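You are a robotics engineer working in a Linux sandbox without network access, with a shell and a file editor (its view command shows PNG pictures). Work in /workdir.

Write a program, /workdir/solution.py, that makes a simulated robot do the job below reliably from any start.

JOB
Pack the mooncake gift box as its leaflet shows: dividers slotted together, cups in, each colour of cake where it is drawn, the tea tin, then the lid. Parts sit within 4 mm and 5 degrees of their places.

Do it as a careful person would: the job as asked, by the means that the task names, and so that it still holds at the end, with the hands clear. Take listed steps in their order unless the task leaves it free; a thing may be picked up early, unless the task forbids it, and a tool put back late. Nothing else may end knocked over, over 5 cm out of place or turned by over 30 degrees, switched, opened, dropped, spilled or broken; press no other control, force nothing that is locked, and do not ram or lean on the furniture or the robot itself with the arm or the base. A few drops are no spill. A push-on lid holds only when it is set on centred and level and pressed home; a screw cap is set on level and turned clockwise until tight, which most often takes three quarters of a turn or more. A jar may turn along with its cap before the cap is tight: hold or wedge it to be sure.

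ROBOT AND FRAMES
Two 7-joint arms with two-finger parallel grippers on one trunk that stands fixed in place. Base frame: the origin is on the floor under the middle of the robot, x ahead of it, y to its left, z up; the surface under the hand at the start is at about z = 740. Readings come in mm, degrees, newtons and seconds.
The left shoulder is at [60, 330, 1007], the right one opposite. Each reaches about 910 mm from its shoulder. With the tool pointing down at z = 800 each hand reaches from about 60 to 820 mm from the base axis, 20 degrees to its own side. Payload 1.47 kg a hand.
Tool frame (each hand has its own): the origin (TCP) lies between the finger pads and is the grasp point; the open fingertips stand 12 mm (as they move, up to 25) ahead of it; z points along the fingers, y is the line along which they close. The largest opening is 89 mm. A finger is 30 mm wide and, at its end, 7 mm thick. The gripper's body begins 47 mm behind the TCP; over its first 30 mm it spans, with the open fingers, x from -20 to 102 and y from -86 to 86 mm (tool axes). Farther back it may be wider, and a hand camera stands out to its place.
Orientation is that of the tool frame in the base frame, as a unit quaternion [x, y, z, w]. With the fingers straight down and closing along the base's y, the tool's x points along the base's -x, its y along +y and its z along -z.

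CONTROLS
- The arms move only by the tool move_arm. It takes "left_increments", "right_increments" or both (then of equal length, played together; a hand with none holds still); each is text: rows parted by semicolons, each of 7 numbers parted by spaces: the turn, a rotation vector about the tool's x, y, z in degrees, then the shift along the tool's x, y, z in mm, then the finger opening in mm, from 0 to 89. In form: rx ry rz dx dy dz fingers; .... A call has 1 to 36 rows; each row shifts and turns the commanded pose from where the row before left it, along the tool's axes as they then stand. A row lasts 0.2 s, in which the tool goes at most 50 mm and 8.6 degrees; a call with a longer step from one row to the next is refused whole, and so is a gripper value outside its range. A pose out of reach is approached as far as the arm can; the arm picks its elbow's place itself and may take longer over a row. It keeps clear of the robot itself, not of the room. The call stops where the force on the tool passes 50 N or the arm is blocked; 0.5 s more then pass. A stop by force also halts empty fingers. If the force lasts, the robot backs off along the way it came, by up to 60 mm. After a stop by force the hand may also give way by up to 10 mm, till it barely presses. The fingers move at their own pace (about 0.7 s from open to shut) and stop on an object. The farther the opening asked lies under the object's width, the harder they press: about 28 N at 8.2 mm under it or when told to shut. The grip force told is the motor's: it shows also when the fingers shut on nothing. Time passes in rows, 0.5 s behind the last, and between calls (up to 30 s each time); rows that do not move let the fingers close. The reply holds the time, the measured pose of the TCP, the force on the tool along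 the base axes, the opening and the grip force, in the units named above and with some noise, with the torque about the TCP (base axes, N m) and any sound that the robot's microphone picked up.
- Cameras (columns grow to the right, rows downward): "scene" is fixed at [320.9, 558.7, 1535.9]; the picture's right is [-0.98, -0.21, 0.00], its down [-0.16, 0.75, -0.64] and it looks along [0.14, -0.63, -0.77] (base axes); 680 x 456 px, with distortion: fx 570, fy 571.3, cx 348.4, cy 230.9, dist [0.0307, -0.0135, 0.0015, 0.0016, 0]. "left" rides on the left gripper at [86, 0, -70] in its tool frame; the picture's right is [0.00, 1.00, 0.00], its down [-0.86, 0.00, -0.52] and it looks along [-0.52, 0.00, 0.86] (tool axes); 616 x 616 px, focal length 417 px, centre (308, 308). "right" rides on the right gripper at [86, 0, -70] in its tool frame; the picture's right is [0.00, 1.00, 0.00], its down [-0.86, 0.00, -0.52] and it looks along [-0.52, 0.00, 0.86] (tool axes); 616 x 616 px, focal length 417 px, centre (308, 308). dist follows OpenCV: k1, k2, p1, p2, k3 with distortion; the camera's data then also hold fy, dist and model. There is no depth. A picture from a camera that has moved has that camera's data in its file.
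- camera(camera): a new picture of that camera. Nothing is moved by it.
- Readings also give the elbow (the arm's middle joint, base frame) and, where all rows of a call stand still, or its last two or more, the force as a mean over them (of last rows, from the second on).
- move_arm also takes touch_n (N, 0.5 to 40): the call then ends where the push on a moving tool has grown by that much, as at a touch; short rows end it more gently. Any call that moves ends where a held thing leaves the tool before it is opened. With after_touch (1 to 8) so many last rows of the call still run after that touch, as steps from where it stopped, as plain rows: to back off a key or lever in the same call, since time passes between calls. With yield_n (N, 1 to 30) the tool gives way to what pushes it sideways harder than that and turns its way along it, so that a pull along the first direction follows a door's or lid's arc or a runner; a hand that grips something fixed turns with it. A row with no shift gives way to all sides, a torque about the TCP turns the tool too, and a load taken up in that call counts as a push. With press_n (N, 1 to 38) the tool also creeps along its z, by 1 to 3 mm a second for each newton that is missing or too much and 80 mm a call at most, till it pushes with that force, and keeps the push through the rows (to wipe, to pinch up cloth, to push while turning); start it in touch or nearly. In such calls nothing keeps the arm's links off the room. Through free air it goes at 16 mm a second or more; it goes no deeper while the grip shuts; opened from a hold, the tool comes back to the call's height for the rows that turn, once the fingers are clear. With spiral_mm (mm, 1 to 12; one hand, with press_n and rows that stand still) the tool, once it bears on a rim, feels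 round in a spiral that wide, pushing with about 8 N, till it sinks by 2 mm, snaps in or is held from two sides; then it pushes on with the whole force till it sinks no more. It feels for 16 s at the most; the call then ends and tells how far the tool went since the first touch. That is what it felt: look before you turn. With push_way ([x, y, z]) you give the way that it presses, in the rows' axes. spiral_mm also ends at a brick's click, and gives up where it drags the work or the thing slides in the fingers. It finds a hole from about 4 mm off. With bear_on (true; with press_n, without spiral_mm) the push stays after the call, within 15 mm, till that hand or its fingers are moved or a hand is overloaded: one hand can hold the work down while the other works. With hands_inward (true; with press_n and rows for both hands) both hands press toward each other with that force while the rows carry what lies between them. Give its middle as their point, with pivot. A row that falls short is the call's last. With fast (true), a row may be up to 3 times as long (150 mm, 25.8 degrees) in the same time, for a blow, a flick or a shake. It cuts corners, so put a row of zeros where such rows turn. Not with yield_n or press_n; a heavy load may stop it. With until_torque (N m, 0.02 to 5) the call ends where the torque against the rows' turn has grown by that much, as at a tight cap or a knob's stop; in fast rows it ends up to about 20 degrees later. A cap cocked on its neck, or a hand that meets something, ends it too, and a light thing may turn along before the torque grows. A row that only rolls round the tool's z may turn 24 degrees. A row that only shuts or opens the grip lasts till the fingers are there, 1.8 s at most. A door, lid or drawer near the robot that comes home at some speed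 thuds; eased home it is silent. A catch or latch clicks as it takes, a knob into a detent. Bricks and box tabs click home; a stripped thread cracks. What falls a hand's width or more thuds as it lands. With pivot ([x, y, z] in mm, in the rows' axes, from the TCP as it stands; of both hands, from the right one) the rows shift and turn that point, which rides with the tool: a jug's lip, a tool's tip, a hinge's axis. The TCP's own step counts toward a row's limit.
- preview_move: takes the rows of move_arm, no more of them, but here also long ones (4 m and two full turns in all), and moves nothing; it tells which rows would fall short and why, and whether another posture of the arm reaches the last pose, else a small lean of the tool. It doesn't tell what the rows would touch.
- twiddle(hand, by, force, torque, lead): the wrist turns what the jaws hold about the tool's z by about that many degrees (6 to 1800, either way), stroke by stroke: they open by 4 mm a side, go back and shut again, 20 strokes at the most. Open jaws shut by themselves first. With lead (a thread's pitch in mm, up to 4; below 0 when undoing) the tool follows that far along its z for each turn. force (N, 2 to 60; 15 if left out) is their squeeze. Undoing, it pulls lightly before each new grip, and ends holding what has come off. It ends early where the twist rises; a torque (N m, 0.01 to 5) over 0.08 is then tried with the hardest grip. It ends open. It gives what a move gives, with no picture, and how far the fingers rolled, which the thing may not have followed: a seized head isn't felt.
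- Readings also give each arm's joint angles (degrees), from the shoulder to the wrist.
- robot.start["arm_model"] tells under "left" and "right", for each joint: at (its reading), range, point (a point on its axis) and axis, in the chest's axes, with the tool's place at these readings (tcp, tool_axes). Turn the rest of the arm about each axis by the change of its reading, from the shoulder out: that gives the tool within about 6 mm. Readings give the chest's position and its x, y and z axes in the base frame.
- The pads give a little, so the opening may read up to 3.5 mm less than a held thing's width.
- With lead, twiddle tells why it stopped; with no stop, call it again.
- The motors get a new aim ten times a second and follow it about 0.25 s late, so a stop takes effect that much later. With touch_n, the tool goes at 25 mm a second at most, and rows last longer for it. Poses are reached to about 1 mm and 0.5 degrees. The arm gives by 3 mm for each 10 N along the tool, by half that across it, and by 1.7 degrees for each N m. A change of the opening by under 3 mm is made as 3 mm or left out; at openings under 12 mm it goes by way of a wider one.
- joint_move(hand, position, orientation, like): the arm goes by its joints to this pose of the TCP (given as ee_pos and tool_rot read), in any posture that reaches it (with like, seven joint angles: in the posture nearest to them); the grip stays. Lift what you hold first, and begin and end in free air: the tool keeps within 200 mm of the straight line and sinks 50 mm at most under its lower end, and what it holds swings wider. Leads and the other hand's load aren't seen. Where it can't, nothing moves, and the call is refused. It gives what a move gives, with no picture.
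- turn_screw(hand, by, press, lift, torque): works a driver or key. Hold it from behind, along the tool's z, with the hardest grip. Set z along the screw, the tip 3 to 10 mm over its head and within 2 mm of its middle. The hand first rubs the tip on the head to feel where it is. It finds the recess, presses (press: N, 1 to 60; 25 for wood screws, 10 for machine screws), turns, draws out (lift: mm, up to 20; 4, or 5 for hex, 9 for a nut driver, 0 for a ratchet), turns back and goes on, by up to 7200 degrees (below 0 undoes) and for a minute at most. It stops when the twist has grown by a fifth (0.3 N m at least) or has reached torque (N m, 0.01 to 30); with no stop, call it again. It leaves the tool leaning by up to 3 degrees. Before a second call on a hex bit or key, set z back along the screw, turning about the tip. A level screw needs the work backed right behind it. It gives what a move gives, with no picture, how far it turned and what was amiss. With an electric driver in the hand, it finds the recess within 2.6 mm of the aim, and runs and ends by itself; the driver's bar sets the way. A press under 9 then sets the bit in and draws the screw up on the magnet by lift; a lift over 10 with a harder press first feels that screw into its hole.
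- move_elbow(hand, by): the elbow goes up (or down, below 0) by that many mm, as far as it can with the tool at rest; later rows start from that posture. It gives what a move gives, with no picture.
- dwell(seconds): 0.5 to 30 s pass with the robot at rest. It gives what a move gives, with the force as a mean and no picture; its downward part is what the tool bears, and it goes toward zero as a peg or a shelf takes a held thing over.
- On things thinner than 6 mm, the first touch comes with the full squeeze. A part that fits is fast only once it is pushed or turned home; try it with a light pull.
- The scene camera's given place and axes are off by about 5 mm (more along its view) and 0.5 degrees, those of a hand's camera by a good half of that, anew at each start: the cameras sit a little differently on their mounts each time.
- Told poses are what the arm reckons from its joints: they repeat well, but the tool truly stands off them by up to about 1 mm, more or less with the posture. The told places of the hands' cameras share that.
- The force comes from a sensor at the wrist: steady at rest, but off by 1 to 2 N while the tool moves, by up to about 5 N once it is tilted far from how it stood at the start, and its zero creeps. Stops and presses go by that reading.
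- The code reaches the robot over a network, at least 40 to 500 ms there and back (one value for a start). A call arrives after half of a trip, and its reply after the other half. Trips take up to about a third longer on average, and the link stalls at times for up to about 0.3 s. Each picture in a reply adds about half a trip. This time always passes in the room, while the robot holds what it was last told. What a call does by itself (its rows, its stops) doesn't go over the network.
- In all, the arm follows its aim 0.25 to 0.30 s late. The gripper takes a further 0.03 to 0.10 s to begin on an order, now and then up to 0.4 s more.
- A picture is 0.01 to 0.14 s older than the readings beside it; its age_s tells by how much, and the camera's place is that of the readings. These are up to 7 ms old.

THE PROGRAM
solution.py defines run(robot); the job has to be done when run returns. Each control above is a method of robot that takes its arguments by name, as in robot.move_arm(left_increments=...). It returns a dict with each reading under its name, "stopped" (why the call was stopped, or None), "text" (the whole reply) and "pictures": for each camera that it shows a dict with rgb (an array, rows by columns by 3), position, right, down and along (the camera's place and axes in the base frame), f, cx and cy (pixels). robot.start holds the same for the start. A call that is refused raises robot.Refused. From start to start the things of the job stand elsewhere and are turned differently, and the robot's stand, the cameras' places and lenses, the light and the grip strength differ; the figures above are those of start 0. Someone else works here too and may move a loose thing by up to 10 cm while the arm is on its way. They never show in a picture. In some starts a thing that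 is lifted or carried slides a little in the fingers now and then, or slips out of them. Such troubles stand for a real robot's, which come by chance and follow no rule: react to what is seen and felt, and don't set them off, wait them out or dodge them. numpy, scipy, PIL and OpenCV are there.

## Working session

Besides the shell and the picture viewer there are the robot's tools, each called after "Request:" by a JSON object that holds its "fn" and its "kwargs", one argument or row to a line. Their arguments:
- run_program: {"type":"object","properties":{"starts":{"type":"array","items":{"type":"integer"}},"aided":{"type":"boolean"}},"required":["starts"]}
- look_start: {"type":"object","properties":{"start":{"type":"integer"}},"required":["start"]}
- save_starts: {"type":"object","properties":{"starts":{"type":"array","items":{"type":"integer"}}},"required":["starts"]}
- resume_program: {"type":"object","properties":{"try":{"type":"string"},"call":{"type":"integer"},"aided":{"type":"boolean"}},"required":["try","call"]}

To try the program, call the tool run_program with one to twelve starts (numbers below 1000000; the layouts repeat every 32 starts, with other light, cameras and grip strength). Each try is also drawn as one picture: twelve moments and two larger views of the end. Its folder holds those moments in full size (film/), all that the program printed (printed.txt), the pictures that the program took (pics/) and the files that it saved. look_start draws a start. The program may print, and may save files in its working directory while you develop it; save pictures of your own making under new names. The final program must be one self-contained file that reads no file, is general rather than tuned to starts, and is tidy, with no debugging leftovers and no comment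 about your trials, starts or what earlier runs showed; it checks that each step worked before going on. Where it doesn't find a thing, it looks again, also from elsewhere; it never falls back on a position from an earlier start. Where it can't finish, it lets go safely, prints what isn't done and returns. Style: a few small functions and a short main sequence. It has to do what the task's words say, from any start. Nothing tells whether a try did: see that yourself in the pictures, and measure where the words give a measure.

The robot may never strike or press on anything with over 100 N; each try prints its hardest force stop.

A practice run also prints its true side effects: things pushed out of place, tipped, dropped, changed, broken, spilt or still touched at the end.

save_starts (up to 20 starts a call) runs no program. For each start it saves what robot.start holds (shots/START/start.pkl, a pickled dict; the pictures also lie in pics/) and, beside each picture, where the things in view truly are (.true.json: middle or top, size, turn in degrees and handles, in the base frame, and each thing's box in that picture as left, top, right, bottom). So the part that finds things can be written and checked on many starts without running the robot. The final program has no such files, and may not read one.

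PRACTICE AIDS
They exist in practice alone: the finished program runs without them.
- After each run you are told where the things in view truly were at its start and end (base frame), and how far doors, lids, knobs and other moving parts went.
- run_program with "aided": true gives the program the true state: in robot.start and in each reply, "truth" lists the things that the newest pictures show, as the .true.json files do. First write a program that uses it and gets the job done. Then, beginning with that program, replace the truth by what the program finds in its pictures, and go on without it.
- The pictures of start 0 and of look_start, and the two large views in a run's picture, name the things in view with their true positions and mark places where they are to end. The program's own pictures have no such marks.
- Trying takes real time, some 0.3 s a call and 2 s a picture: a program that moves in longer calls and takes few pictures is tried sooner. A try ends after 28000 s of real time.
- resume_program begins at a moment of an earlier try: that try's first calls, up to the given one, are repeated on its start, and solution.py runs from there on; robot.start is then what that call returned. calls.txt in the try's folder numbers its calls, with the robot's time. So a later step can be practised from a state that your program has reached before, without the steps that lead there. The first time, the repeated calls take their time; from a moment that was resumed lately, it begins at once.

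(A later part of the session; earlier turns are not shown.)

View /workdir/pics/a.png

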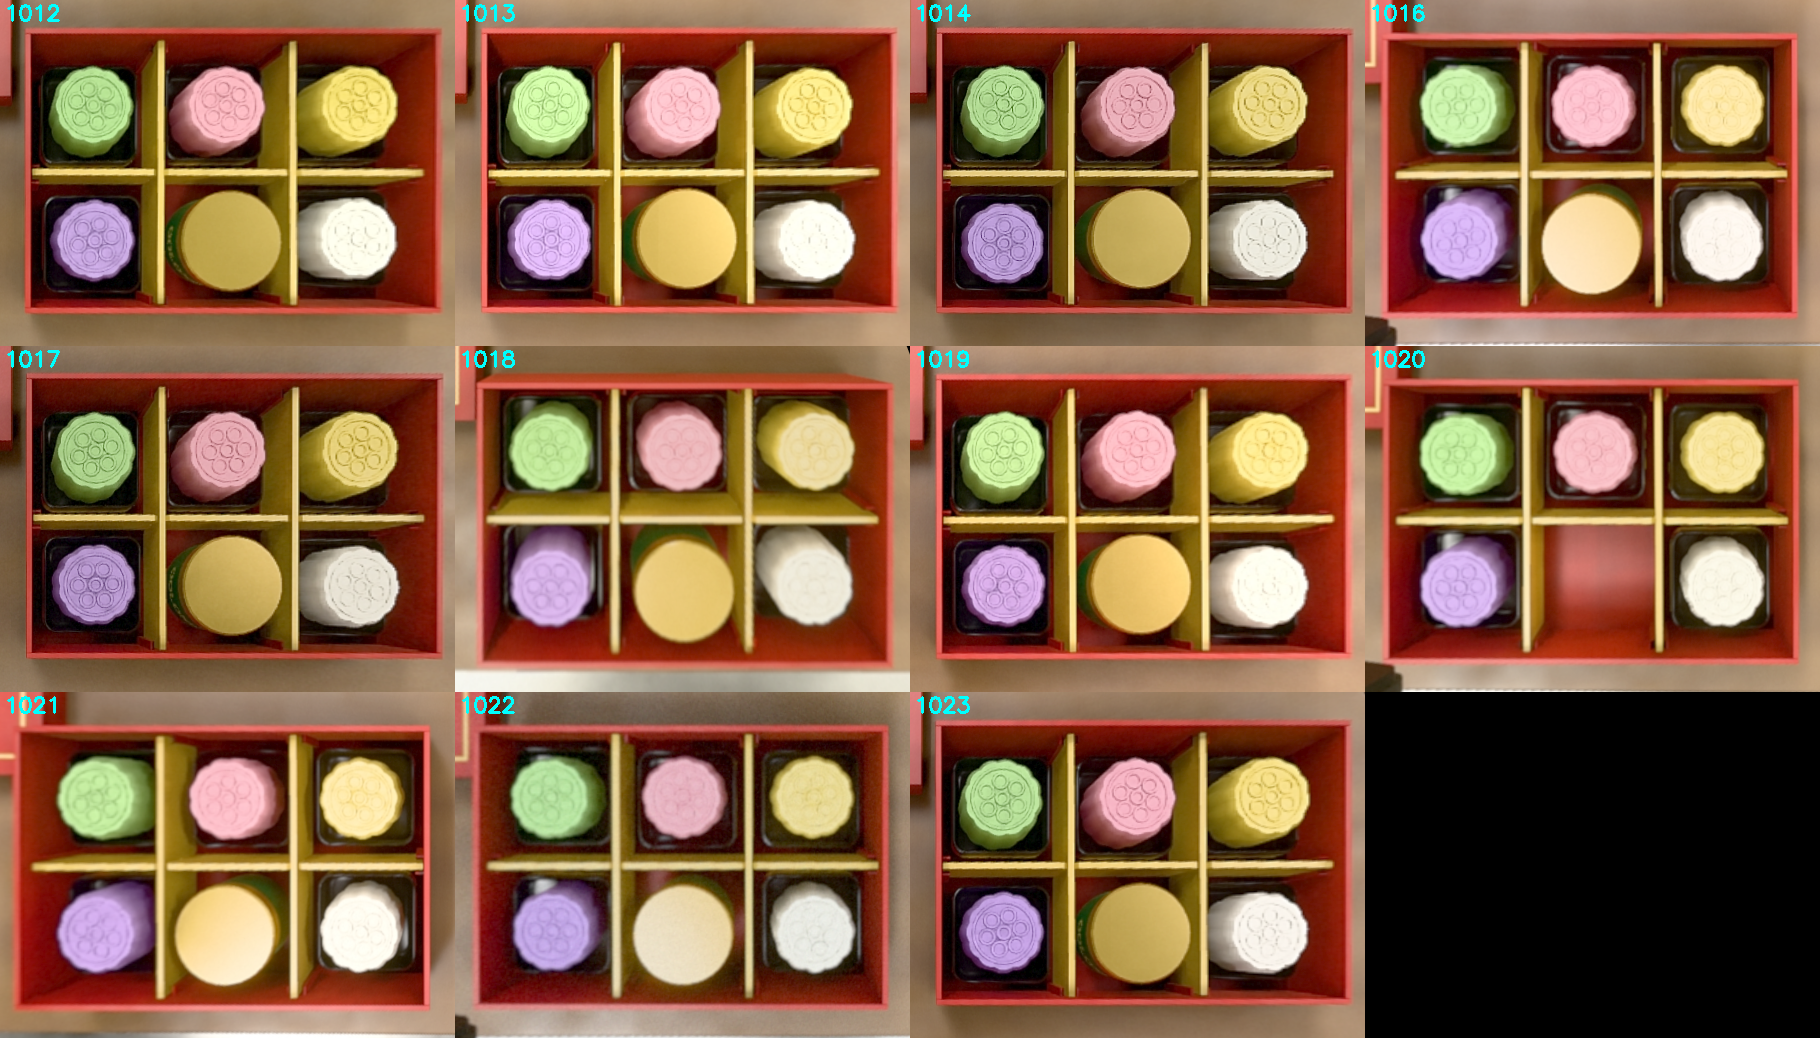

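```bash
cd /workdir && cmp final.py solution.py && wc -l core.py core2.py core3.py final.py && cat mk.sh && cat core.py
```

```text
  460 core.py
  216 core2.py
  195 core3.py
  871 final.py
 1742 total
cd /workdir; cat core.py core2.py core3.py > final.py; cat final.py tail.py > solution.py; python3 -m py_compile solution.py && wc -l final.py
"""Packs the mooncake gift box: dividers, cups, cakes, tea tin, lid.

Things are found by fitting their known shapes to the hand cameras' pictures. Each part is then moved
until a fresh look shows it in its place. Poses are 4x4 matrices; units are mm, degrees and newtons.
"""
import time
from collections import namedtuple
from contextlib import suppress
from itertools import chain, cycle, islice, product

import cv2
import numpy as np
from numpy.linalg import inv, norm
from scipy import ndimage
from scipy.spatial.transform import Rotation


class Trouble(Exception):
    """A step did not work; look again before going on."""


# ---------------------------------------------------------------- geometry

def shift(x=0., y=0., z=0.):
    pose = np.eye(4)
    pose[:3, 3] = x, y, z
    return pose


def turn(x=0., y=0., z=0.):
    pose = np.eye(4)
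    pose[:3, :3] = cv2.Rodrigues(np.radians([float(x), y, z]))[0]
    return pose


def angles(pose):
    return np.degrees(cv2.Rodrigues(pose[:3, :3])[0][:, 0])


def tilt_and_yaw(pose):
    """Splits a pose's turn into a tilt about the base's x and y, and a yaw about its own z."""
    axis = np.array([-pose[1, 2], pose[0, 2] + 1e-9])
    tilt = axis / norm(axis) * np.degrees(np.arccos(np.clip(pose[2, 2], -1, 1)))
    upright = turn(*-tilt) @ pose
    return tilt, np.degrees(np.arctan2(upright[1, 0], upright[0, 0]))


def apply(pose, points):
    return points @ pose[:3, :3].T + pose[:3, 3]


def grid(*axes):
    return np.stack(np.meshgrid(*axes, indexing='ij'), -1).reshape(-1, len(axes))


DOWN = turn(y=180)

# ---------------------------------------------------------------- the kit

TABLE = 740.

Kind = namedtuple('Kind', [
    'size',
    'corner',    # radius of the footprint's corners
    'rings',     # of the outline: height from -1 to 1, inset
    'wall',      # thickness, if it is hollow
    'symmetry',  # the turn that leaves it the same
    'gaps',      # finger openings: to come in, to hold, to let go
    'holds',     # of the fingertips: along the part, depth under its top, spin
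    'play',      # how far it may shift and turn in the fingers, about its own axes
    'fall',      # height from which it is let go
], defaults=(0, ((-1, 0), (1, 0)), 0, 180, (), (), (5, .5, 4, 1, 5, 0), 0))
BOARD = Kind((340, 740, 12))
BOX = Kind((152, 222, 48), wall=3)
LID = Kind((161, 231, 19), symmetry=360, gaps=(50, 0, 40), holds=[(0, -9, spin) for spin in (0, 90, 180, 270)],
           play=(2, 2, 2, 2, 2, 3))
MOON = Kind((85.5, 85.5, 19), corner=42.75, rings=((1, 0),))  # the gold disc on the lid
LONG = Kind((214, 3, 36), gaps=(20, 0, 15), holds=((-20, 15, 0),), play=(4, .3, .5, .2, .5, .3))
SHORT = LONG._replace(size=(144, 3, 36), holds=((-25, 15, 0),))
DIVIDERS = LONG, SHORT
CUP = Kind((57, 57, 18), corner=9, rings=((-1, 2.2), (1, 1.2)), wall=2, symmetry=90,
           gaps=(18, 41, 22), holds=((0, 11, 0),), play=(5, 1, 3, 2, 4, 3))
CAKE = Kind((46, 46, 31), corner=23, rings=((-1, 1), (.62, .2), (1, 2.3)), symmetry=22.5,
            gaps=(62, 40, 51), holds=((0, 19, 0), (0, 13.5, 0)), fall=.5)
TIN = Kind((53.2, 53.2, 41), corner=26.6, rings=((-1, 1.3), (.5, 0), (1, 0)), symmetry=22.5,
           gaps=(70, 50, 59), holds=((0, 18, 0), (0, 7, 0)), fall=3.5)

# The leaflet's plan, about the box's middle: x away from the emblem, y to the left.
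CELLS = {'yellow': (37.25, -73), 'pink': (37.25, 0), 'green': (37.25, 73),
         'white': (-37.25, -73), 'purple': (-37.25, 73)}
TIN_CELL = (-37.25, 0)

# hue range, saturation range, value range, share of brightness to ignore at edges
COLOURS = {'wood': (13, 36, .18, .75, 45, 999, .5), 'red': (-12, 12, .48, 1, 40, 999, 1),
           'pale red': (-8, 8, .3, 1, 110, 999, 1), 'yellow': (35, 64, .21, 1, 80, 999, .5),
           'gold': (37, 62, .33, 1, 70, 999, .5), 'teal': (62, 185, .2, 1, 22, 999, .5),
           'green': (75, 130, .2, 1, 50, 999, .5), 'pink': (-45, -8, .15, .62, 70, 999, .5),
           'purple': (240, 305, .2, 1, 45, 999, .5), 'white': (0, 360, 0, .2, 100, 999, 0),
           'black': (0, 360, 0, 1, 0, 84, 0), 'sheen': (25, 62, .12, 1, 215, 999, .5)}


class Thing:
    """A rounded block about its middle; goal is its place in the packed box."""

    def __init__(self, name, kind, *colours, goal=None, marks=()):
        self.name, self.kind, self.colours, self.goal, self.shapes = name, kind, colours, goal, (self, *marks)
        self.pose, self.seen, self.packed, self.relief = None, False, False, 0
        self.half, self.small, self.round = np.array(kind.size) / 2, max(kind.size) < 100, kind.symmetry < 90
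        arcs = np.radians(np.linspace(0, 90, 7) + 90 * np.arange(4)[:, None])
        spokes = np.dstack([np.cos(arcs), np.sin(arcs)])
        hubs = np.array([[[1, 1]], [[-1, 1]], [[-1, -1]], [[1, -1]]]) * (self.half[:2] - kind.corner)
        self.points = np.unique([(*p, z * self.half[2]) for z, inset in kind.rings
                                 for p in (hubs + (kind.corner - inset) * spokes).reshape(-1, 2)], axis=0)

    def beside(self, points):
        """Distance outside the footprint, for points in the thing's own frame."""
        q = np.abs(points[..., :2]) - self.half[:2] + self.kind.corner
        return norm(np.maximum(q, 0), axis=-1) + np.minimum(q.max(-1), 0) - self.kind.corner

    def distance(self, points, hollow=True):
        """Distance of points in the base frame from the thing; below zero inside it."""
        points = apply(inv(self.pose), points)
        side, z = self.beside(points), points[..., 2]
        over = np.abs(z) - self.half[2]
        solid = np.hypot(np.maximum(side, 0), np.maximum(over, 0)) + np.minimum(np.maximum(side, over), 0)
        if not (hollow and self.kind.wall):
            return solid
        return np.maximum(solid, np.minimum(-side, z + self.half[2]) - self.kind.wall)

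    def covers(self, points, margin=0.):
        return self.pose is not None and self.beside(apply(inv(self.pose), points)) < margin

    def tumble(self):
        """90 for a round thing that lies on its side, 180 for one that is upside down, else 0."""
        return self.round * 90 * round(norm(tilt_and_yaw(self.pose)[0]) / 90)


def parts_in_order():
    parts = [Thing('long divider', LONG, 'yellow', 'sheen', goal=shift(z=-2) @ turn(z=90))]
    parts += [Thing('short divider', SHORT, 'yellow', 'sheen', goal=shift(0, y, -2)) for y in (-36.5, 36.5)]
    parts += [Thing(f'cup for the {c} cake', CUP, 'black', goal=shift(*xy, -11)) for c, xy in CELLS.items()]
    parts += [Thing(f'{c} cake', CAKE, c, goal=shift(*xy, -1)) for c, xy in CELLS.items()]
    moon = Thing('moon', MOON, 'yellow', 'sheen')
    return parts + [Thing('tea tin', TIN, 'gold', 'teal', 'sheen', goal=shift(*TIN_CELL, .5)),
                    Thing('lid', LID, 'red', 'pale red', goal=shift(z=17.5), marks=[moon])]


# ---------------------------------------------------------------- the hands

def tip(gap):
    """How far the fingertips stand ahead of the TCP."""
    return np.interp(gap, [0, 15, 30, 46, 57, 70, 89], [24, 24.8, 24.4, 22.6, 20.7, 17.7, 12])


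def finger_blocks(gap):
    """Both fingers as blocks (x, y and z ranges in the tool frame): pad, its back, linkage."""
    pad, end = gap / 2, tip(gap)
    return [block for s in (-1, 1) for block in (((-15, 15), (s * pad, s * (pad + 7)), (end - 42, end)),
                                                 ((-9, 9), (s * pad, s * (pad + 12.5)), (end - 45, end - 9)),
                                                 ((-15, 15), (s * pad, s * 86), (-50, end - 40)))]


def hand_points(gap):
    """Points all over the fingers, the gripper's body, its camera and the wrist."""
    body = [((-25, 25), (-90, 90), (-77, -37)), ((-25, 108), (-38, 38), (-105, -40)),
            ((-65, 50), (-50, 50), (-230, -75))]
    return np.vstack([grid(*(np.linspace(a, b, int(abs(b - a) / spacing) + 2) for a, b in block))
                      for block, spacing in zip(finger_blocks(gap) + body, (5, 7, 18) * 2 + (25, 25, 40))])


class Arm:
    def __init__(self, robot, side):
        self.robot, self.side = robot, side
        self.sign = 1 if side == 'left' else -1
        self.shoulder = np.add(robot.start['chest position'], robot.start['arm_model'][side]['point'][0])
        self.rest = shift(400, 400 * self.sign, 1080) @ turn(z=-90 * self.sign) @ DOWN
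        self.gap, self.parked = 89, False
        self.mount, self.doubt = np.eye(4), 6.  # the camera's correction, and how far off it may still see
        self.greys = []  # pixels for its white balance
        self.read(robot.start)
        self.aim = self.pose

    def call(self, control, **arguments):
        try:
            self.read(control(**arguments))
        except self.robot.Refused as refusal:
            raise Trouble(refusal)
        if self.reply['stopped']:
            self.aim = self.pose

    def read(self, reply):
        self.reply = reply
        self.pose = shift(*reply[self.side + '_ee_pos'])
        self.pose[:3, :3] = Rotation.from_quat(reply[self.side + '_tool_rot']).as_matrix()

    def posture(self, pose):
        """The wrist's bearing from the shoulder, its roll from there, and how far the arm is stretched."""
        up = -pose[:3, 2]
        wrist = pose[:3, 3] + 247 * up - self.shoulder
        bearing = np.degrees(np.arctan2(wrist[1], wrist[0]))
        roll = (tilt_and_yaw(pose @ DOWN)[1] - bearing) % 360
        return bearing, roll, np.hypot(norm(np.cross(wrist, up)) - 76, wrist @ up)

    def reaches(self, pose):
        _, roll, stretch = self.posture(pose)
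        return 20 < roll < 340 and 200 < stretch < 632 and -pose[2, 2] > .4

    def coordinates(self, pose):
        """Position, tilt, and the yaw counted so that no way leads through the wrist's stop."""
        return np.r_[pose[:3, 3], tilt_and_yaw(pose @ DOWN)[0], sum(self.posture(pose)[:2])]

    def effort(self, start, end):
        way = self.coordinates(end) - self.coordinates(start)
        return norm(way[:3]) / 300 + norm(way[3:]) / 60

    def rows(self, poses, step):
        rows, last = [], self.aim
        for pose in poses:
            a, b = self.coordinates(last), self.coordinates(pose)
            count = int(max(norm((b - a)[:3]) / step, norm((b - a)[3:]) / 7)) + 1
            for q in np.linspace(a, b, count + 1)[1:]:
                pose = shift(*q[:3]) @ turn(*q[3:5]) @ turn(z=q[5]) @ DOWN
                change, last = inv(last) @ pose, pose
                rows.append(' '.join(f'{v:.3f}' for v in (*angles(change), *change[:3, 3], self.gap)))
        return rows

    def move(self, *poses, gap=None, step=40, **options):
        """Goes through the poses. False if a touch ended it; Trouble if anything else did."""
        self.gap, self.parked = self.gap if gap is None else gap, False
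        rows = self.rows(poses, step)
        for i in range(0, len(rows), 36):
            self.call(self.robot.move_arm, **{self.side + '_increments': ';'.join(rows[i:i + 36])}, **options)
            if self.reply['stopped']:
                break
        if not self.reply['stopped'] and norm((self.pose - poses[-1])[:3, 3]) > 3:
            self.grip(self.gap)
        miss, stop = inv(poses[-1]) @ self.pose, self.reply['stopped']
        if not stop and norm(miss[:3, 3]) < 5:
            self.aim = poses[-1] @ shift(*.3 * miss[:3, 3]) @ turn(*.3 * angles(miss))
            return True
        self.aim = self.pose
        if stop and 'as was asked' in stop:
            return False
        raise Trouble(stop or f'the {self.side} arm fell short')

    def travel(self, pose, **options):
        """Goes to a pose by a way that leads over the things on the table."""
        self.move(*(shift(z=max(0, TABLE + 135 - p[2, 3])) @ p for p in (self.aim, pose)), pose, **options)

    def settle(self, pose):
        """Corrects how far the hand was left beside a pose; its height stays."""
        for _ in range(3):
            if norm((self.pose - pose)[:2, 3]) > .35:
                self.aim, pose = (shift(z=self.aim[2, 3] - p[2, 3]) @ p for p in (self.pose, pose))
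                self.move(pose)

    def grip(self, gap):
        """Stands still for a moment, with the fingers at this opening."""
        self.gap = gap
        self.call(self.robot.move_arm, **{self.side + '_increments': ';'.join([f'0 0 0 0 0 0 {gap}'] * 3)})

    def park(self):
        if not self.parked:
            if self.pose[2, 3] < TABLE + 180:
                self.move(shift(z=TABLE + 190 - self.aim[2, 3]) @ self.aim)
            self.call(self.robot.joint_move, hand=self.side, position=self.rest[:3, 3].tolist(),
                      orientation=Rotation.from_matrix(self.rest[:3, :3]).as_quat().tolist(),
                      like=[0, -10, 0, 110, 0, 80, 90])
            self.aim, self.parked = self.pose, True

    def look(self):
        time.sleep(.2)  # a picture is a little older than its readings, so the arm has to be at rest
        return View(self.robot.camera(camera=self.side)['pictures'][self.side], self)


# ---------------------------------------------------------------- seeing

class View:
    """A picture from a hand camera, with the fingers masked out."""

    def __init__(self, picture, arm):
        self.arm, self.f, self.centre = arm, picture['f'], np.array([picture['cx'], picture['cy']]) - .5
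        self.told = shift(*picture['position'])
        self.told[:3, :3] = np.transpose([picture['right'], picture['down'], picture['along']])
        rgb = cv2.GaussianBlur(np.float32(picture['rgb']), (0, 0), .7)
        if len(arm.greys) < 2:
            pixels = rgb[:365:4, ::4].reshape(-1, 3)
            pixels = pixels[(pixels.max(1) < 240) & (pixels.min(1) > np.maximum(70, .7 * pixels.max(1)))]
            arm.greys.append(pixels / pixels.mean(1, keepdims=True))
        balance = np.median(np.vstack([np.float32([1, 1, 1])] + arm.greys), 0)
        self.tone, self.masks = np.sqrt(rgb + 4), {}
        self.hsv = cv2.cvtColor(np.minimum(rgb / balance, 255 / balance.max()), cv2.COLOR_RGB2HSV)
        self.free = np.ones(rgb.shape[:2], np.float32)
        for block in finger_blocks(arm.reply[arm.side + '_finger_gap']):
            cv2.fillConvexPoly(self.free, cv2.convexHull(np.int32(self.project(apply(arm.pose, grid(*block))))), 0)
        self.free = cv2.erode(self.free, np.ones((15, 15)))
        self.free[-20:] = 0

    def eye(self):
        return (self.told @ self.arm.mount)[:3, 3]

    def project(self, points, change=np.eye(4)):
        q = apply(inv(self.told @ self.arm.mount @ change), points)
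        return self.centre + self.f * q[..., :2] / np.maximum(q[..., 2:], 1)

    def mask(self, colours, light=1.):
        """How well each pixel has one of the colours, if it gets this share of the light."""
        if (colours, light) not in self.masks:
            h, s, v = cv2.split(self.hsv / np.float32([1, 1, light]))
            self.masks[colours, light] = np.max(
                [(((h - h0) % 360 <= h1 - h0) & (s >= s0) & (s <= s1) & (v >= v0)) * np.clip((v1 - v) / 50, 0, 1)
                 for h0, h1, s0, s1, v0, v1, _ in map(COLOURS.get, colours)], axis=0)
        return self.masks[colours, light]


def sample(image, pixels):
    return cv2.remap(image, np.float32(pixels), None, cv2.INTER_LINEAR)


def outline(thing, pose, view, change):
    """Points of the thing along its outline in a picture, with outward normals and weights."""
    pixels = view.project(apply(pose, thing.points), change)
    a = cv2.convexHull(np.float32(pixels), returnPoints=False)[:, 0]
    b = np.roll(a, -1)
    length = norm(pixels[b] - pixels[a], axis=1) + 1e-6
    count = np.ceil(np.minimum(length, 900) ** .6 / 2).astype(int)
    side = np.repeat(np.arange(len(a)), count)
    share = np.concatenate([(np.arange(n) + .5) / n for n in count])[:, None]
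    points = thing.points[a[side]] * (1 - share) + thing.points[b[side]] * share
    normals = (pixels[b] - pixels[a])[:, ::-1] * [1, -1] / length[:, None]
    return points, normals[side], np.minimum(length / count / 6, 1)[side]


def hidden(points, eye, screens):
    """Which of the points lie behind one of the screening things."""
    towards = (eye - points) / norm(eye - points, axis=1, keepdims=True)
    rays = points + np.arange(3, 110, 3.)[:, None, None] * towards
    return np.any([thing.distance(rays).min(0) < .5 for thing in screens] + [np.zeros(len(points))], axis=0)


Edges = namedtuple('Edges', 'points normals pixels trust weight sides')


def edges(thing, pose, view, change, reach, screens):
    """Looks across the outline, up to reach pixels, for where the thing's colour ends."""
    points, normals, weight = outline(thing, pose, view, change)
    pixels = view.project(apply(pose, points), change)
    weight *= (sample(view.free, pixels[None])[0] > .99) & ~hidden(apply(pose, points), view.eye(), screens)
    sides = np.argmax(abs(points[:, :2]) / thing.half[:2], axis=1) | 2 * (thing.kind is MOON)
    if thing.kind in DIVIDERS:  # its two ends count apart, for they tell its length
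        sides = np.round(.75 * points[:, 0] / thing.half[0])
    if thing.kind is BOX:  # a glossy wall that is seen at a flat angle mirrors the board
        eye = abs(apply(inv(pose), view.eye()))
        weight *= (points[:, 2] > thing.half[2] - 1) | (eye - thing.half > .3 * eye[2])[sides]
    in_shade = thing.small and any(t.kind is BOX and t.covers(pose[:3, 3]) for t in screens)
    if in_shade:  # too little light reaches its foot
        weight *= points[:, 2] > -2
    t = np.arange(-int(reach) - 5, int(reach) + 6.)
    lines = pixels[:, None] + t[:, None] * normals[:, None]
    contrast = np.eye(3) - COLOURS[thing.colours[0]][-1] / 3
    slope = norm(np.gradient(sample(view.tone, lines), axis=1) @ contrast, axis=2)
    colour = sample(view.mask(thing.colours, .46 if in_shade and thing.kind is CUP else 1.), lines)
    beyond = -.7 if 'white' in thing.colours else -1  # the steel table looks white as well
    ending = ndimage.correlate1d(colour, np.r_[1, 1, 1, .5, 0, beyond * np.r_[.5, 1, 1, 1]] / 3.5, axis=1)
    peak = (slope == ndimage.maximum_filter1d(slope, 3, axis=1)) & (abs(t) < t[-3]) & (sample(view.free, lines) > .99)
    worth = peak * np.sqrt(slope) * (np.maximum(ending, 0) + .2) * np.exp(-.5 * (t / (reach + 1)) ** 2)
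    i, k = np.arange(len(points)), worth.argmax(1).clip(1, len(t) - 2)
    a, b, c = slope[i, k - 1], slope[i, k], slope[i, k + 1]
    offset = t[k] + np.clip((a - c) / np.minimum(2 * (a + c - 2 * b), -1e-6), -.5, .5)
    trust = peak[i, k] * np.minimum(b / .4, 1) * np.clip(1.5 * ending[i, k] + .3, 0, 1)
    return Edges(points, normals, pixels + offset[:, None] * normals, trust * weight, weight, sides)


Fit = namedtuple('Fit', 'score newest weakest pose mount')


def fit(thing, guess, views, spread, screens=()):
    """Moves the thing from a guess until its outline meets the pictures' edges.

    spread says how far each unknown may go: the thing's shift and turn in its own frame, and then, if
    given, those of the camera on its mount. The scores are the shares of the outline that were met: in
    all, in the newest picture, and on the worst pair of sides.
    """
    spread = np.r_[spread, np.zeros(12 - len(spread)), .5]
    loose, x = np.flatnonzero(spread), np.zeros(13)
    sights = list(product(views, thing.shapes))

    def poses(x):
        return guess @ shift(*x[:3]) @ turn(*x[3:6]), shift(*x[6:9]) @ turn(*x[9:12])

    def misses(x):
        pose, change = poses(x)
        return np.concatenate([((view.project(apply(pose, e.points), change) - e.pixels) * e.normals).sum(1)
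                               for (view, _), e in zip(sights, found)]) + x[12]

    for millimetres in (9, 9, 6, 4, 2.5, 1.5, 1, 1):
        pose, change = poses(x)
        reaches = np.array([max(2.5, max(millimetres, view.arm.doubt) * view.f / norm(view.eye() - guess[:3, 3]))
                            for view, _ in sights])
        found = [edges(shape, pose, view, change, reach, screens) for (view, shape), reach in zip(sights, reaches)]
        trust, counts = np.concatenate([e.trust for e in found]), [len(e.trust) for e in found]
        width, miss, step = np.repeat(reaches / 2, counts), misses(x), np.zeros(len(loose))
        slopes = np.array([misses(x + .01 * np.eye(13)[i]) - miss for i in loose]) / .01
        for _ in range(4):
            weight = trust / (2 * width * (1 + ((miss + step @ slopes) / width) ** 2)) ** 2
            step = -np.linalg.solve(slopes * weight @ slopes.T + np.diag(spread[loose] ** -2),
                                    slopes * weight @ miss + x[loose] / spread[loose] ** 2)
        x[loose] += step
    met, seen = trust * np.exp(-.35 * (misses(x) / width) ** 2), np.concatenate([e.weight for e in found])
    newest = np.repeat([view is views[-1] for view, _ in sights], counts)
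    sides = np.concatenate([e.sides for e in found])
    return Fit(met.sum() / max(seen.sum(), 11 * len(views)), met[newest].sum() / max(seen[newest].sum(), 8),
               min((met[sides == k].sum() + 1) / (seen[sides == k].sum() + 2) for k in set(sides)), *poses(x))


def flatten(views, image, ground):
    """The mean over the views of image(view, pixels), laid over a grid of points."""
    pixels = [view.project(ground) for view in views]
    seen = [sample(view.free, p) for view, p in zip(views, pixels)]
    return sum(image(view, p) * s for view, p, s in zip(views, pixels, seen)) / (sum(seen) + .3)


def shows_top(part, views):
    """Whether the face that is turned up is a cake's patterned top, or the tin's gold lid."""
    span, height = np.arange(-12, 12, .5), np.copysign(part.half[2], part.pose[2, 2])
    face = apply(part.pose, grid(span, span, [height]).reshape(len(span), -1, 3))
    if part.kind is TIN:
        return flatten(views, lambda view, p: sample(view.mask(('teal',)), p), face).mean() < .5
    relief = max(ndimage.gaussian_laplace(sample(view.tone, view.project(face)).mean(2), 1).std() for view in views)
    part.relief = max(part.relief, relief)
    return relief >= min(.055, part.relief / 3)  # in a glare, the pattern is faint from the first


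def bearings(image, faint):
    """The direction of an image's edges as a doubled angle, so that their sign doesn't matter."""
    slope = np.dot(np.dstack(np.gradient(image)), [1, 1j])
    return slope ** 2 / (abs(slope) ** 2 + faint ** 2)


def candidates(thing, views, height, allowed):
    """Level poses at which the pictures, laid flat, have the thing's colour and outline; best first."""
    xs, ys = np.arange(150, 1000, 4.), np.arange(-700, 700, 4.)
    ground = grid(xs, ys, [height]).reshape(len(xs), len(ys), 3)
    colour = flatten(views, lambda view, p: sample(view.mask(thing.colours), p), ground + [0, 0, thing.half[2] / 2])
    lines = flatten(views, lambda view, p: bearings(sample(view.tone, p).mean(2), .2), ground + [0, 0, thing.half[2]])
    span = 4. * np.arange(-int(norm(thing.half) / 4) - 6, int(norm(thing.half) / 4) + 7)
    yaws = [0] if thing.round else np.arange(0, min(thing.kind.symmetry, 180), 270 / thing.half.max())
    likeness = []
    for yaw in yaws:
        beside = thing.beside(apply(turn(z=-yaw), grid(span, span, [0]))).reshape(len(span), -1)
        zones = (beside > -16) & (beside < max(2 - thing.half.min(), -2)), (beside > 8) & (beside < 20)
        inner, outer = (cv2.filter2D(colour, -1, zone / zone.sum()) for zone in zones)
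        rim = bearings(beside, .2) * (abs(beside) < 4) / (abs(beside) < 4).sum()
        outlined = cv2.filter2D(lines.real, -1, rim.real) + cv2.filter2D(lines.imag, -1, rim.imag)
        likeness.append(inner - outer + 3 * inner * outlined)
    peaks = np.max(likeness, 0) * allowed(ground)
    while peaks.max() > .15:
        i, j = np.unravel_index(peaks.argmax(), peaks.shape)
        peaks[norm(ground - ground[i, j], axis=2) < 35] = 0
        yield shift(*ground[i, j]) @ turn(z=yaws[np.argmax([image[i, j] for image in likeness])])
```

```bash
cd /workdir && cat core2.py
```

```text
def best(fits):
    return max(fits, key=lambda found: found.score)


def convincing(thing, found):
    return found.score > .38 and (found.weakest > .28 or thing.kind is BOARD)


class Bench:
    """What is known of the things on the table."""

    def __init__(self):
        self.board, self.box = Thing('board', BOARD, 'wood'), Thing('box', BOX, 'red', 'pale red')
        self.parts = parts_in_order()
        self.lid = self.parts[-1]

    def others(self, thing=None):
        things = [self.lid] if thing is self.box else [self.box] + self.parts
        return [t for t in things if t is not thing and t.pose is not None]

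    def goal(self, part):
        return self.box.pose @ part.goal

    def in_place(self, part, tolerance=2.5):
        miss, symmetry = inv(self.goal(part)) @ part.pose, part.kind.symmetry
        tilt, yaw = tilt_and_yaw(miss)
        twist = min(yaw % symmetry, -yaw % symmetry) * (not part.round)
        lengthwise = .4 if part.kind in DIVIDERS else 1  # the walls hide a divider's ends, and hold them
        return part.seen and max(norm(miss[:3, 3] * [lengthwise, 1, .6]), twist - 1,
                                 norm(tilt) / (4 if part.small else 1)) < tolerance

    def levelled(self, thing, pose):
        """The thing's pose if it stands level at this place."""
        point = pose[:3, 3]
        height = TABLE + thing.half[2] + BOARD.size[2] * (thing is not self.board and self.board.covers(point, 15))
        if thing.goal is not None and self.box.covers(point):
            height = self.goal(thing)[2, 3]
        return shift(*point[:2], height) @ turn(z=tilt_and_yaw(pose)[1])

    def is_borne(self, thing, pose):
        """Whether the thing would rest on something in this pose, and neither float nor sink in."""
        points = apply(pose, thing.points)
        ground = TABLE + BOARD.size[2] * self.board.covers(points, -12) + BOX.wall * self.box.covers(points)
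        gaps = [t.distance(points) for t in [self.board] + self.others(thing) if t.seen]
        return -5 < np.min([points[:, 2] - ground] + gaps) < 8

    def best_fit(self, thing, guess, views):
        """Fits the thing as standing level and, for a part, as raised, leaning or lying on its side."""
        point, spin, upright = guess[:3, 3], 20 * (not thing.round), self.levelled(thing, guess)
        screens = [t for t in self.others(thing) if t.kind in (BOX, *DIVIDERS) and t.distance(point) < 60]
        slides = (0, -13, 13, -26, 26) if thing.kind in DIVIDERS and not self.box.covers(point) else (0,)
        leans = [turn(*lean) for lean in ((25, 0), (-25, 0), (0, 25), (0, -25)) if thing.small]
        leans += [shift(z=7) @ turn(z=yaw) @ turn(y=90) for yaw in (0, 45, 90, 135) if thing.round]

        def fits(starts, play=0):
            return [fit(thing, start, views, (10, 10, play, play, play, spin), screens) for start in starts]

        level = best(fits(upright @ shift(x) for x in slides))
        if thing.goal is None:
            return level
        loose = best(fits([guess] + [upright @ lean for lean in leans], play=12))
        level = best([level] + fits([self.levelled(thing, loose.pose)]))
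        overhangs = self.board.covers(level.pose[:3, 3], 22) and not self.board.covers(level.pose[:3, 3], 2)
        handicap = 1 if overhangs else 1.25  # things seldom lean, except over the board's edge
        if loose.score < handicap * level.score or thing.small and not self.is_borne(thing, loose.pose):
            return level
        differs = max(norm(tilt_and_yaw(loose.pose)[0]), abs(loose.pose - level.pose)[2, 3]) > 4.3
        return loose if differs else level._replace(score=loose.score / handicap)

    def put(self, thing, pose):
        """Notes a measured pose; of those with the same outline, it takes the one that is known to be right."""
        if thing.kind in (BOARD, BOX, LID) and pose[0, 0] < 0:
            pose = pose @ turn(z=180)
        if thing.pose is not None and pose[:3, 2] @ thing.pose[:3, 2] < -.5:
            pose = pose @ turn(y=180)
        thing.pose, thing.seen = pose, True
        for part in self.parts:
            if part.packed:
                part.pose = self.goal(part)

    def track(self, thing, views):
        """Measures a thing anew near where it is thought to be; True if it is there."""
        found, thing.seen = self.best_fit(thing, thing.pose, views), False
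        if convincing(thing, found) and (found.newest > .22 or len(views) > 2):
            self.put(thing, found.pose)
        return thing.seen

    def search(self, thing, views):
        """Seeks a thing all over the board and around where it was last."""
        rivals = [t for t in self.others(thing) if t.seen
                  and (thing.kind in (t.kind, LONG, SHORT) or not (t is self.box or t.packed))]

        def allowed(points):
            taken = np.any([t.covers(points, 12) for t in rivals], axis=0)
            return thing is self.board or (self.board.covers(points, 30) | thing.covers(points, 120)) & ~taken

        height = TABLE + thing.half[2] + BOARD.size[2] * (thing is not self.board)
        guesses = islice(candidates(thing, views, height, allowed), 8 if thing is self.lid else 5)
        fits = [self.best_fit(thing, guess, views) for guess in guesses]
        fits = [f for f in fits if convincing(thing, f) and allowed(f.pose[:3, 3])]
        if fits:
            self.put(thing, best(fits).pose)

    def update(self, things, views):
        """Confirms the things that are where they were, and seeks the others, the larger ones first."""
        lost = [thing for thing in things if thing.pose is None or not self.track(thing, views)]
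        for thing in sorted(lost, key=lambda t: -t.half.max()):
            if thing.kind is not SHORT or self.parts[0].seen:  # else a piece of the long one could pass for it
                self.search(thing, views)

    def find(self, thing, views):
        self.update([thing], views)
        if not thing.seen:
            raise Trouble(f'the {thing.name} was not found')

    def box_is_open(self):
        return self.lid.pose is None or not self.box.covers(self.lid.pose[:3, 3], 40)

    def clearance(self, points, place, part=None):
        """How near a hand that works at a place comes to the things, the table, and the leaflet behind the box."""
        x, y, z = apply(inv(self.box.pose), points).T
        back = max(240, apply(inv(self.box.pose), place)[0] + 30)
        room = min(points[:, 2].min() - TABLE, np.maximum(back + .7 * (z + 36) - x, -310 - y).min())
        low = points[points[:, 2] < TABLE + 110]
        for thing in self.others(part):
            near = low[norm(low - thing.pose[:3, 3], axis=1) < norm(thing.half) + 10]
            room = min(room, thing.distance(near, hollow=thing.covers(place)).min(initial=10))
        return room

    def free_spots(self, part):
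        """Level poses on the board, clear of the things and the racks; the roomy ones near the box first."""
        points = apply(self.board.pose, grid(np.arange(-135, 136, 27), np.arange(-330, 91, 28), [6 + part.half[2]]))
        room = np.min([t.beside(apply(inv(t.pose), points)) for t in self.others()], axis=0)
        order = np.argsort(norm(points - self.box.pose[:3, 3], axis=1) - 8 * np.minimum(room, 70))
        return [shift(*points[i]) for i in order if room[i] > 44]


# ---------------------------------------------------------------- planning

Plan = namedtuple('Plan', 'cost arm gap hold start end')


def way_up(pose, hold):
    """The tool's poses as it lifts a part: along its own axis if it stands upright, then straight up."""
    clear = (pose @ shift(z=22) if pose[2, 2] > .7 else shift(z=22) @ pose) @ hold
    return clear, shift(z=55) @ clear


def holds(part, lean, tumble):
    """Poses of the tool in the part's frame; a leaning fingertip's corner stays above the part's base."""
    for (along, depth, spin), sign in product(part.kind.holds, {np.sign(lean), -np.sign(lean)}):
        depth = min(depth, part.kind.size[2] - 6.5 - 15 * np.sin(np.radians(lean)))
        height = -5 if tumble == 90 else part.half[2] - depth
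        yield depth, (turn(y=tumble) @ turn(z=spin) @ shift(along, 0, height) @ turn(y=sign * lean) @ DOWN
                      @ shift(z=-tip(part.kind.gaps[1])))


def stances(bench, arms, part, pose, hold, gap, margin):
    """The turns of a part's pose at which an arm can come down with this hold, and the room it has."""
    points = hand_points(gap)
    for spin in np.arange(0, 360, part.kind.symmetry):
        turned = pose @ turn(z=spin)
        grasp, (clear, above) = turned @ hold, way_up(turned, hold)
        way = grasp, (grasp + clear) / 2, clear, above
        able = [arm for arm in arms if all(map(arm.reaches, way))]
        if able:
            room = bench.clearance(np.vstack([apply(stop, points) for stop in way]), pose[:3, 3], part)
            if room > margin:
                yield from ((arm, turned, min(room - margin, 4)) for arm in able)


def plan_move(bench, arms, part, start, end):
    """The best way for one arm to take a part from start to end, leaning as little as it can; or None."""
    come_in, _, let_go = part.kind.gaps
    gap, margin = (min(come_in, let_go), -1) if bench.box.covers(start[:3, 3]) else (come_in, 2)
    for lean in (0, 7, 15, 22, 30, 38, 45):
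        plans = []
        for depth, hold in holds(part, lean, part.tumble()):
            ends = list(stances(bench, arms, part, end @ shift(z=part.kind.fall), hold, let_go, .5))
            starts = stances(bench, arms, part, start, hold, gap, margin) if ends else ()
            for arm, a, room in starts:
                cost = arm.effort(arm.pose, a @ hold) + 2 * arm.parked - room - depth / 5
                plans += [Plan(cost + arm.effort(a @ hold, b @ hold) / 2 - 3 * room, arm, gap, hold, a, b)
                          for other, b, room in ends if other is arm]
        if plans:
            return min(plans, key=lambda plan: plan.cost)


def tipped(part, spot):
    """The pose at a spot from which a tumbled part settles a quarter turn nearer to upright."""
    pose = turn(y=65 - part.tumble())
    return spot @ shift(z=-apply(pose, part.points)[:, 2].min() - part.half[2]) @ pose


def plan_step(bench, arms, part):
    """A move to the part's place or, if no one hold serves both ends, to a spot where it is taken anew; or None."""
    goal, spots = bench.goal(part), bench.free_spots(part) if part.small else ()
    if part.tumble():
        ends = (tipped(part, spot @ turn(z=yaw)) for spot in spots for yaw in (90, 135))
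    else:
        ends = chain([goal], (spot for spot in spots if plan_move(bench, arms, part, spot, goal)))
    return next(filter(None, (plan_move(bench, arms, part, part.pose, end) for end in ends)), None)


def viewpoint(bench, arm, thing, near, low=False):
    """A pose, turned much like the one named near, from which the arm's camera looks down on the thing."""
    offset = shift(-25, 0, -110) if low else shift(-55, -45, -125) if thing.small else shift(25, -45, -210)
    over = shift(*thing.pose[:3, 3]) @ turn(z=tilt_and_yaw(near @ DOWN)[1])
    turns = product(range(-180, 180, 20), (0, 15, -15, 30, -30))
    for away, lean in sorted(turns, key=lambda c: abs(c[0]) + 3 * abs(c[1])):
        pose = over @ turn(z=away) @ turn(y=lean) @ DOWN @ offset
        if arm.reaches(pose) and bench.clearance(apply(pose, hand_points(89)), over[:3, 3]) > 9:
            return pose
    raise Trouble(f'the {thing.name} is out of reach')
```

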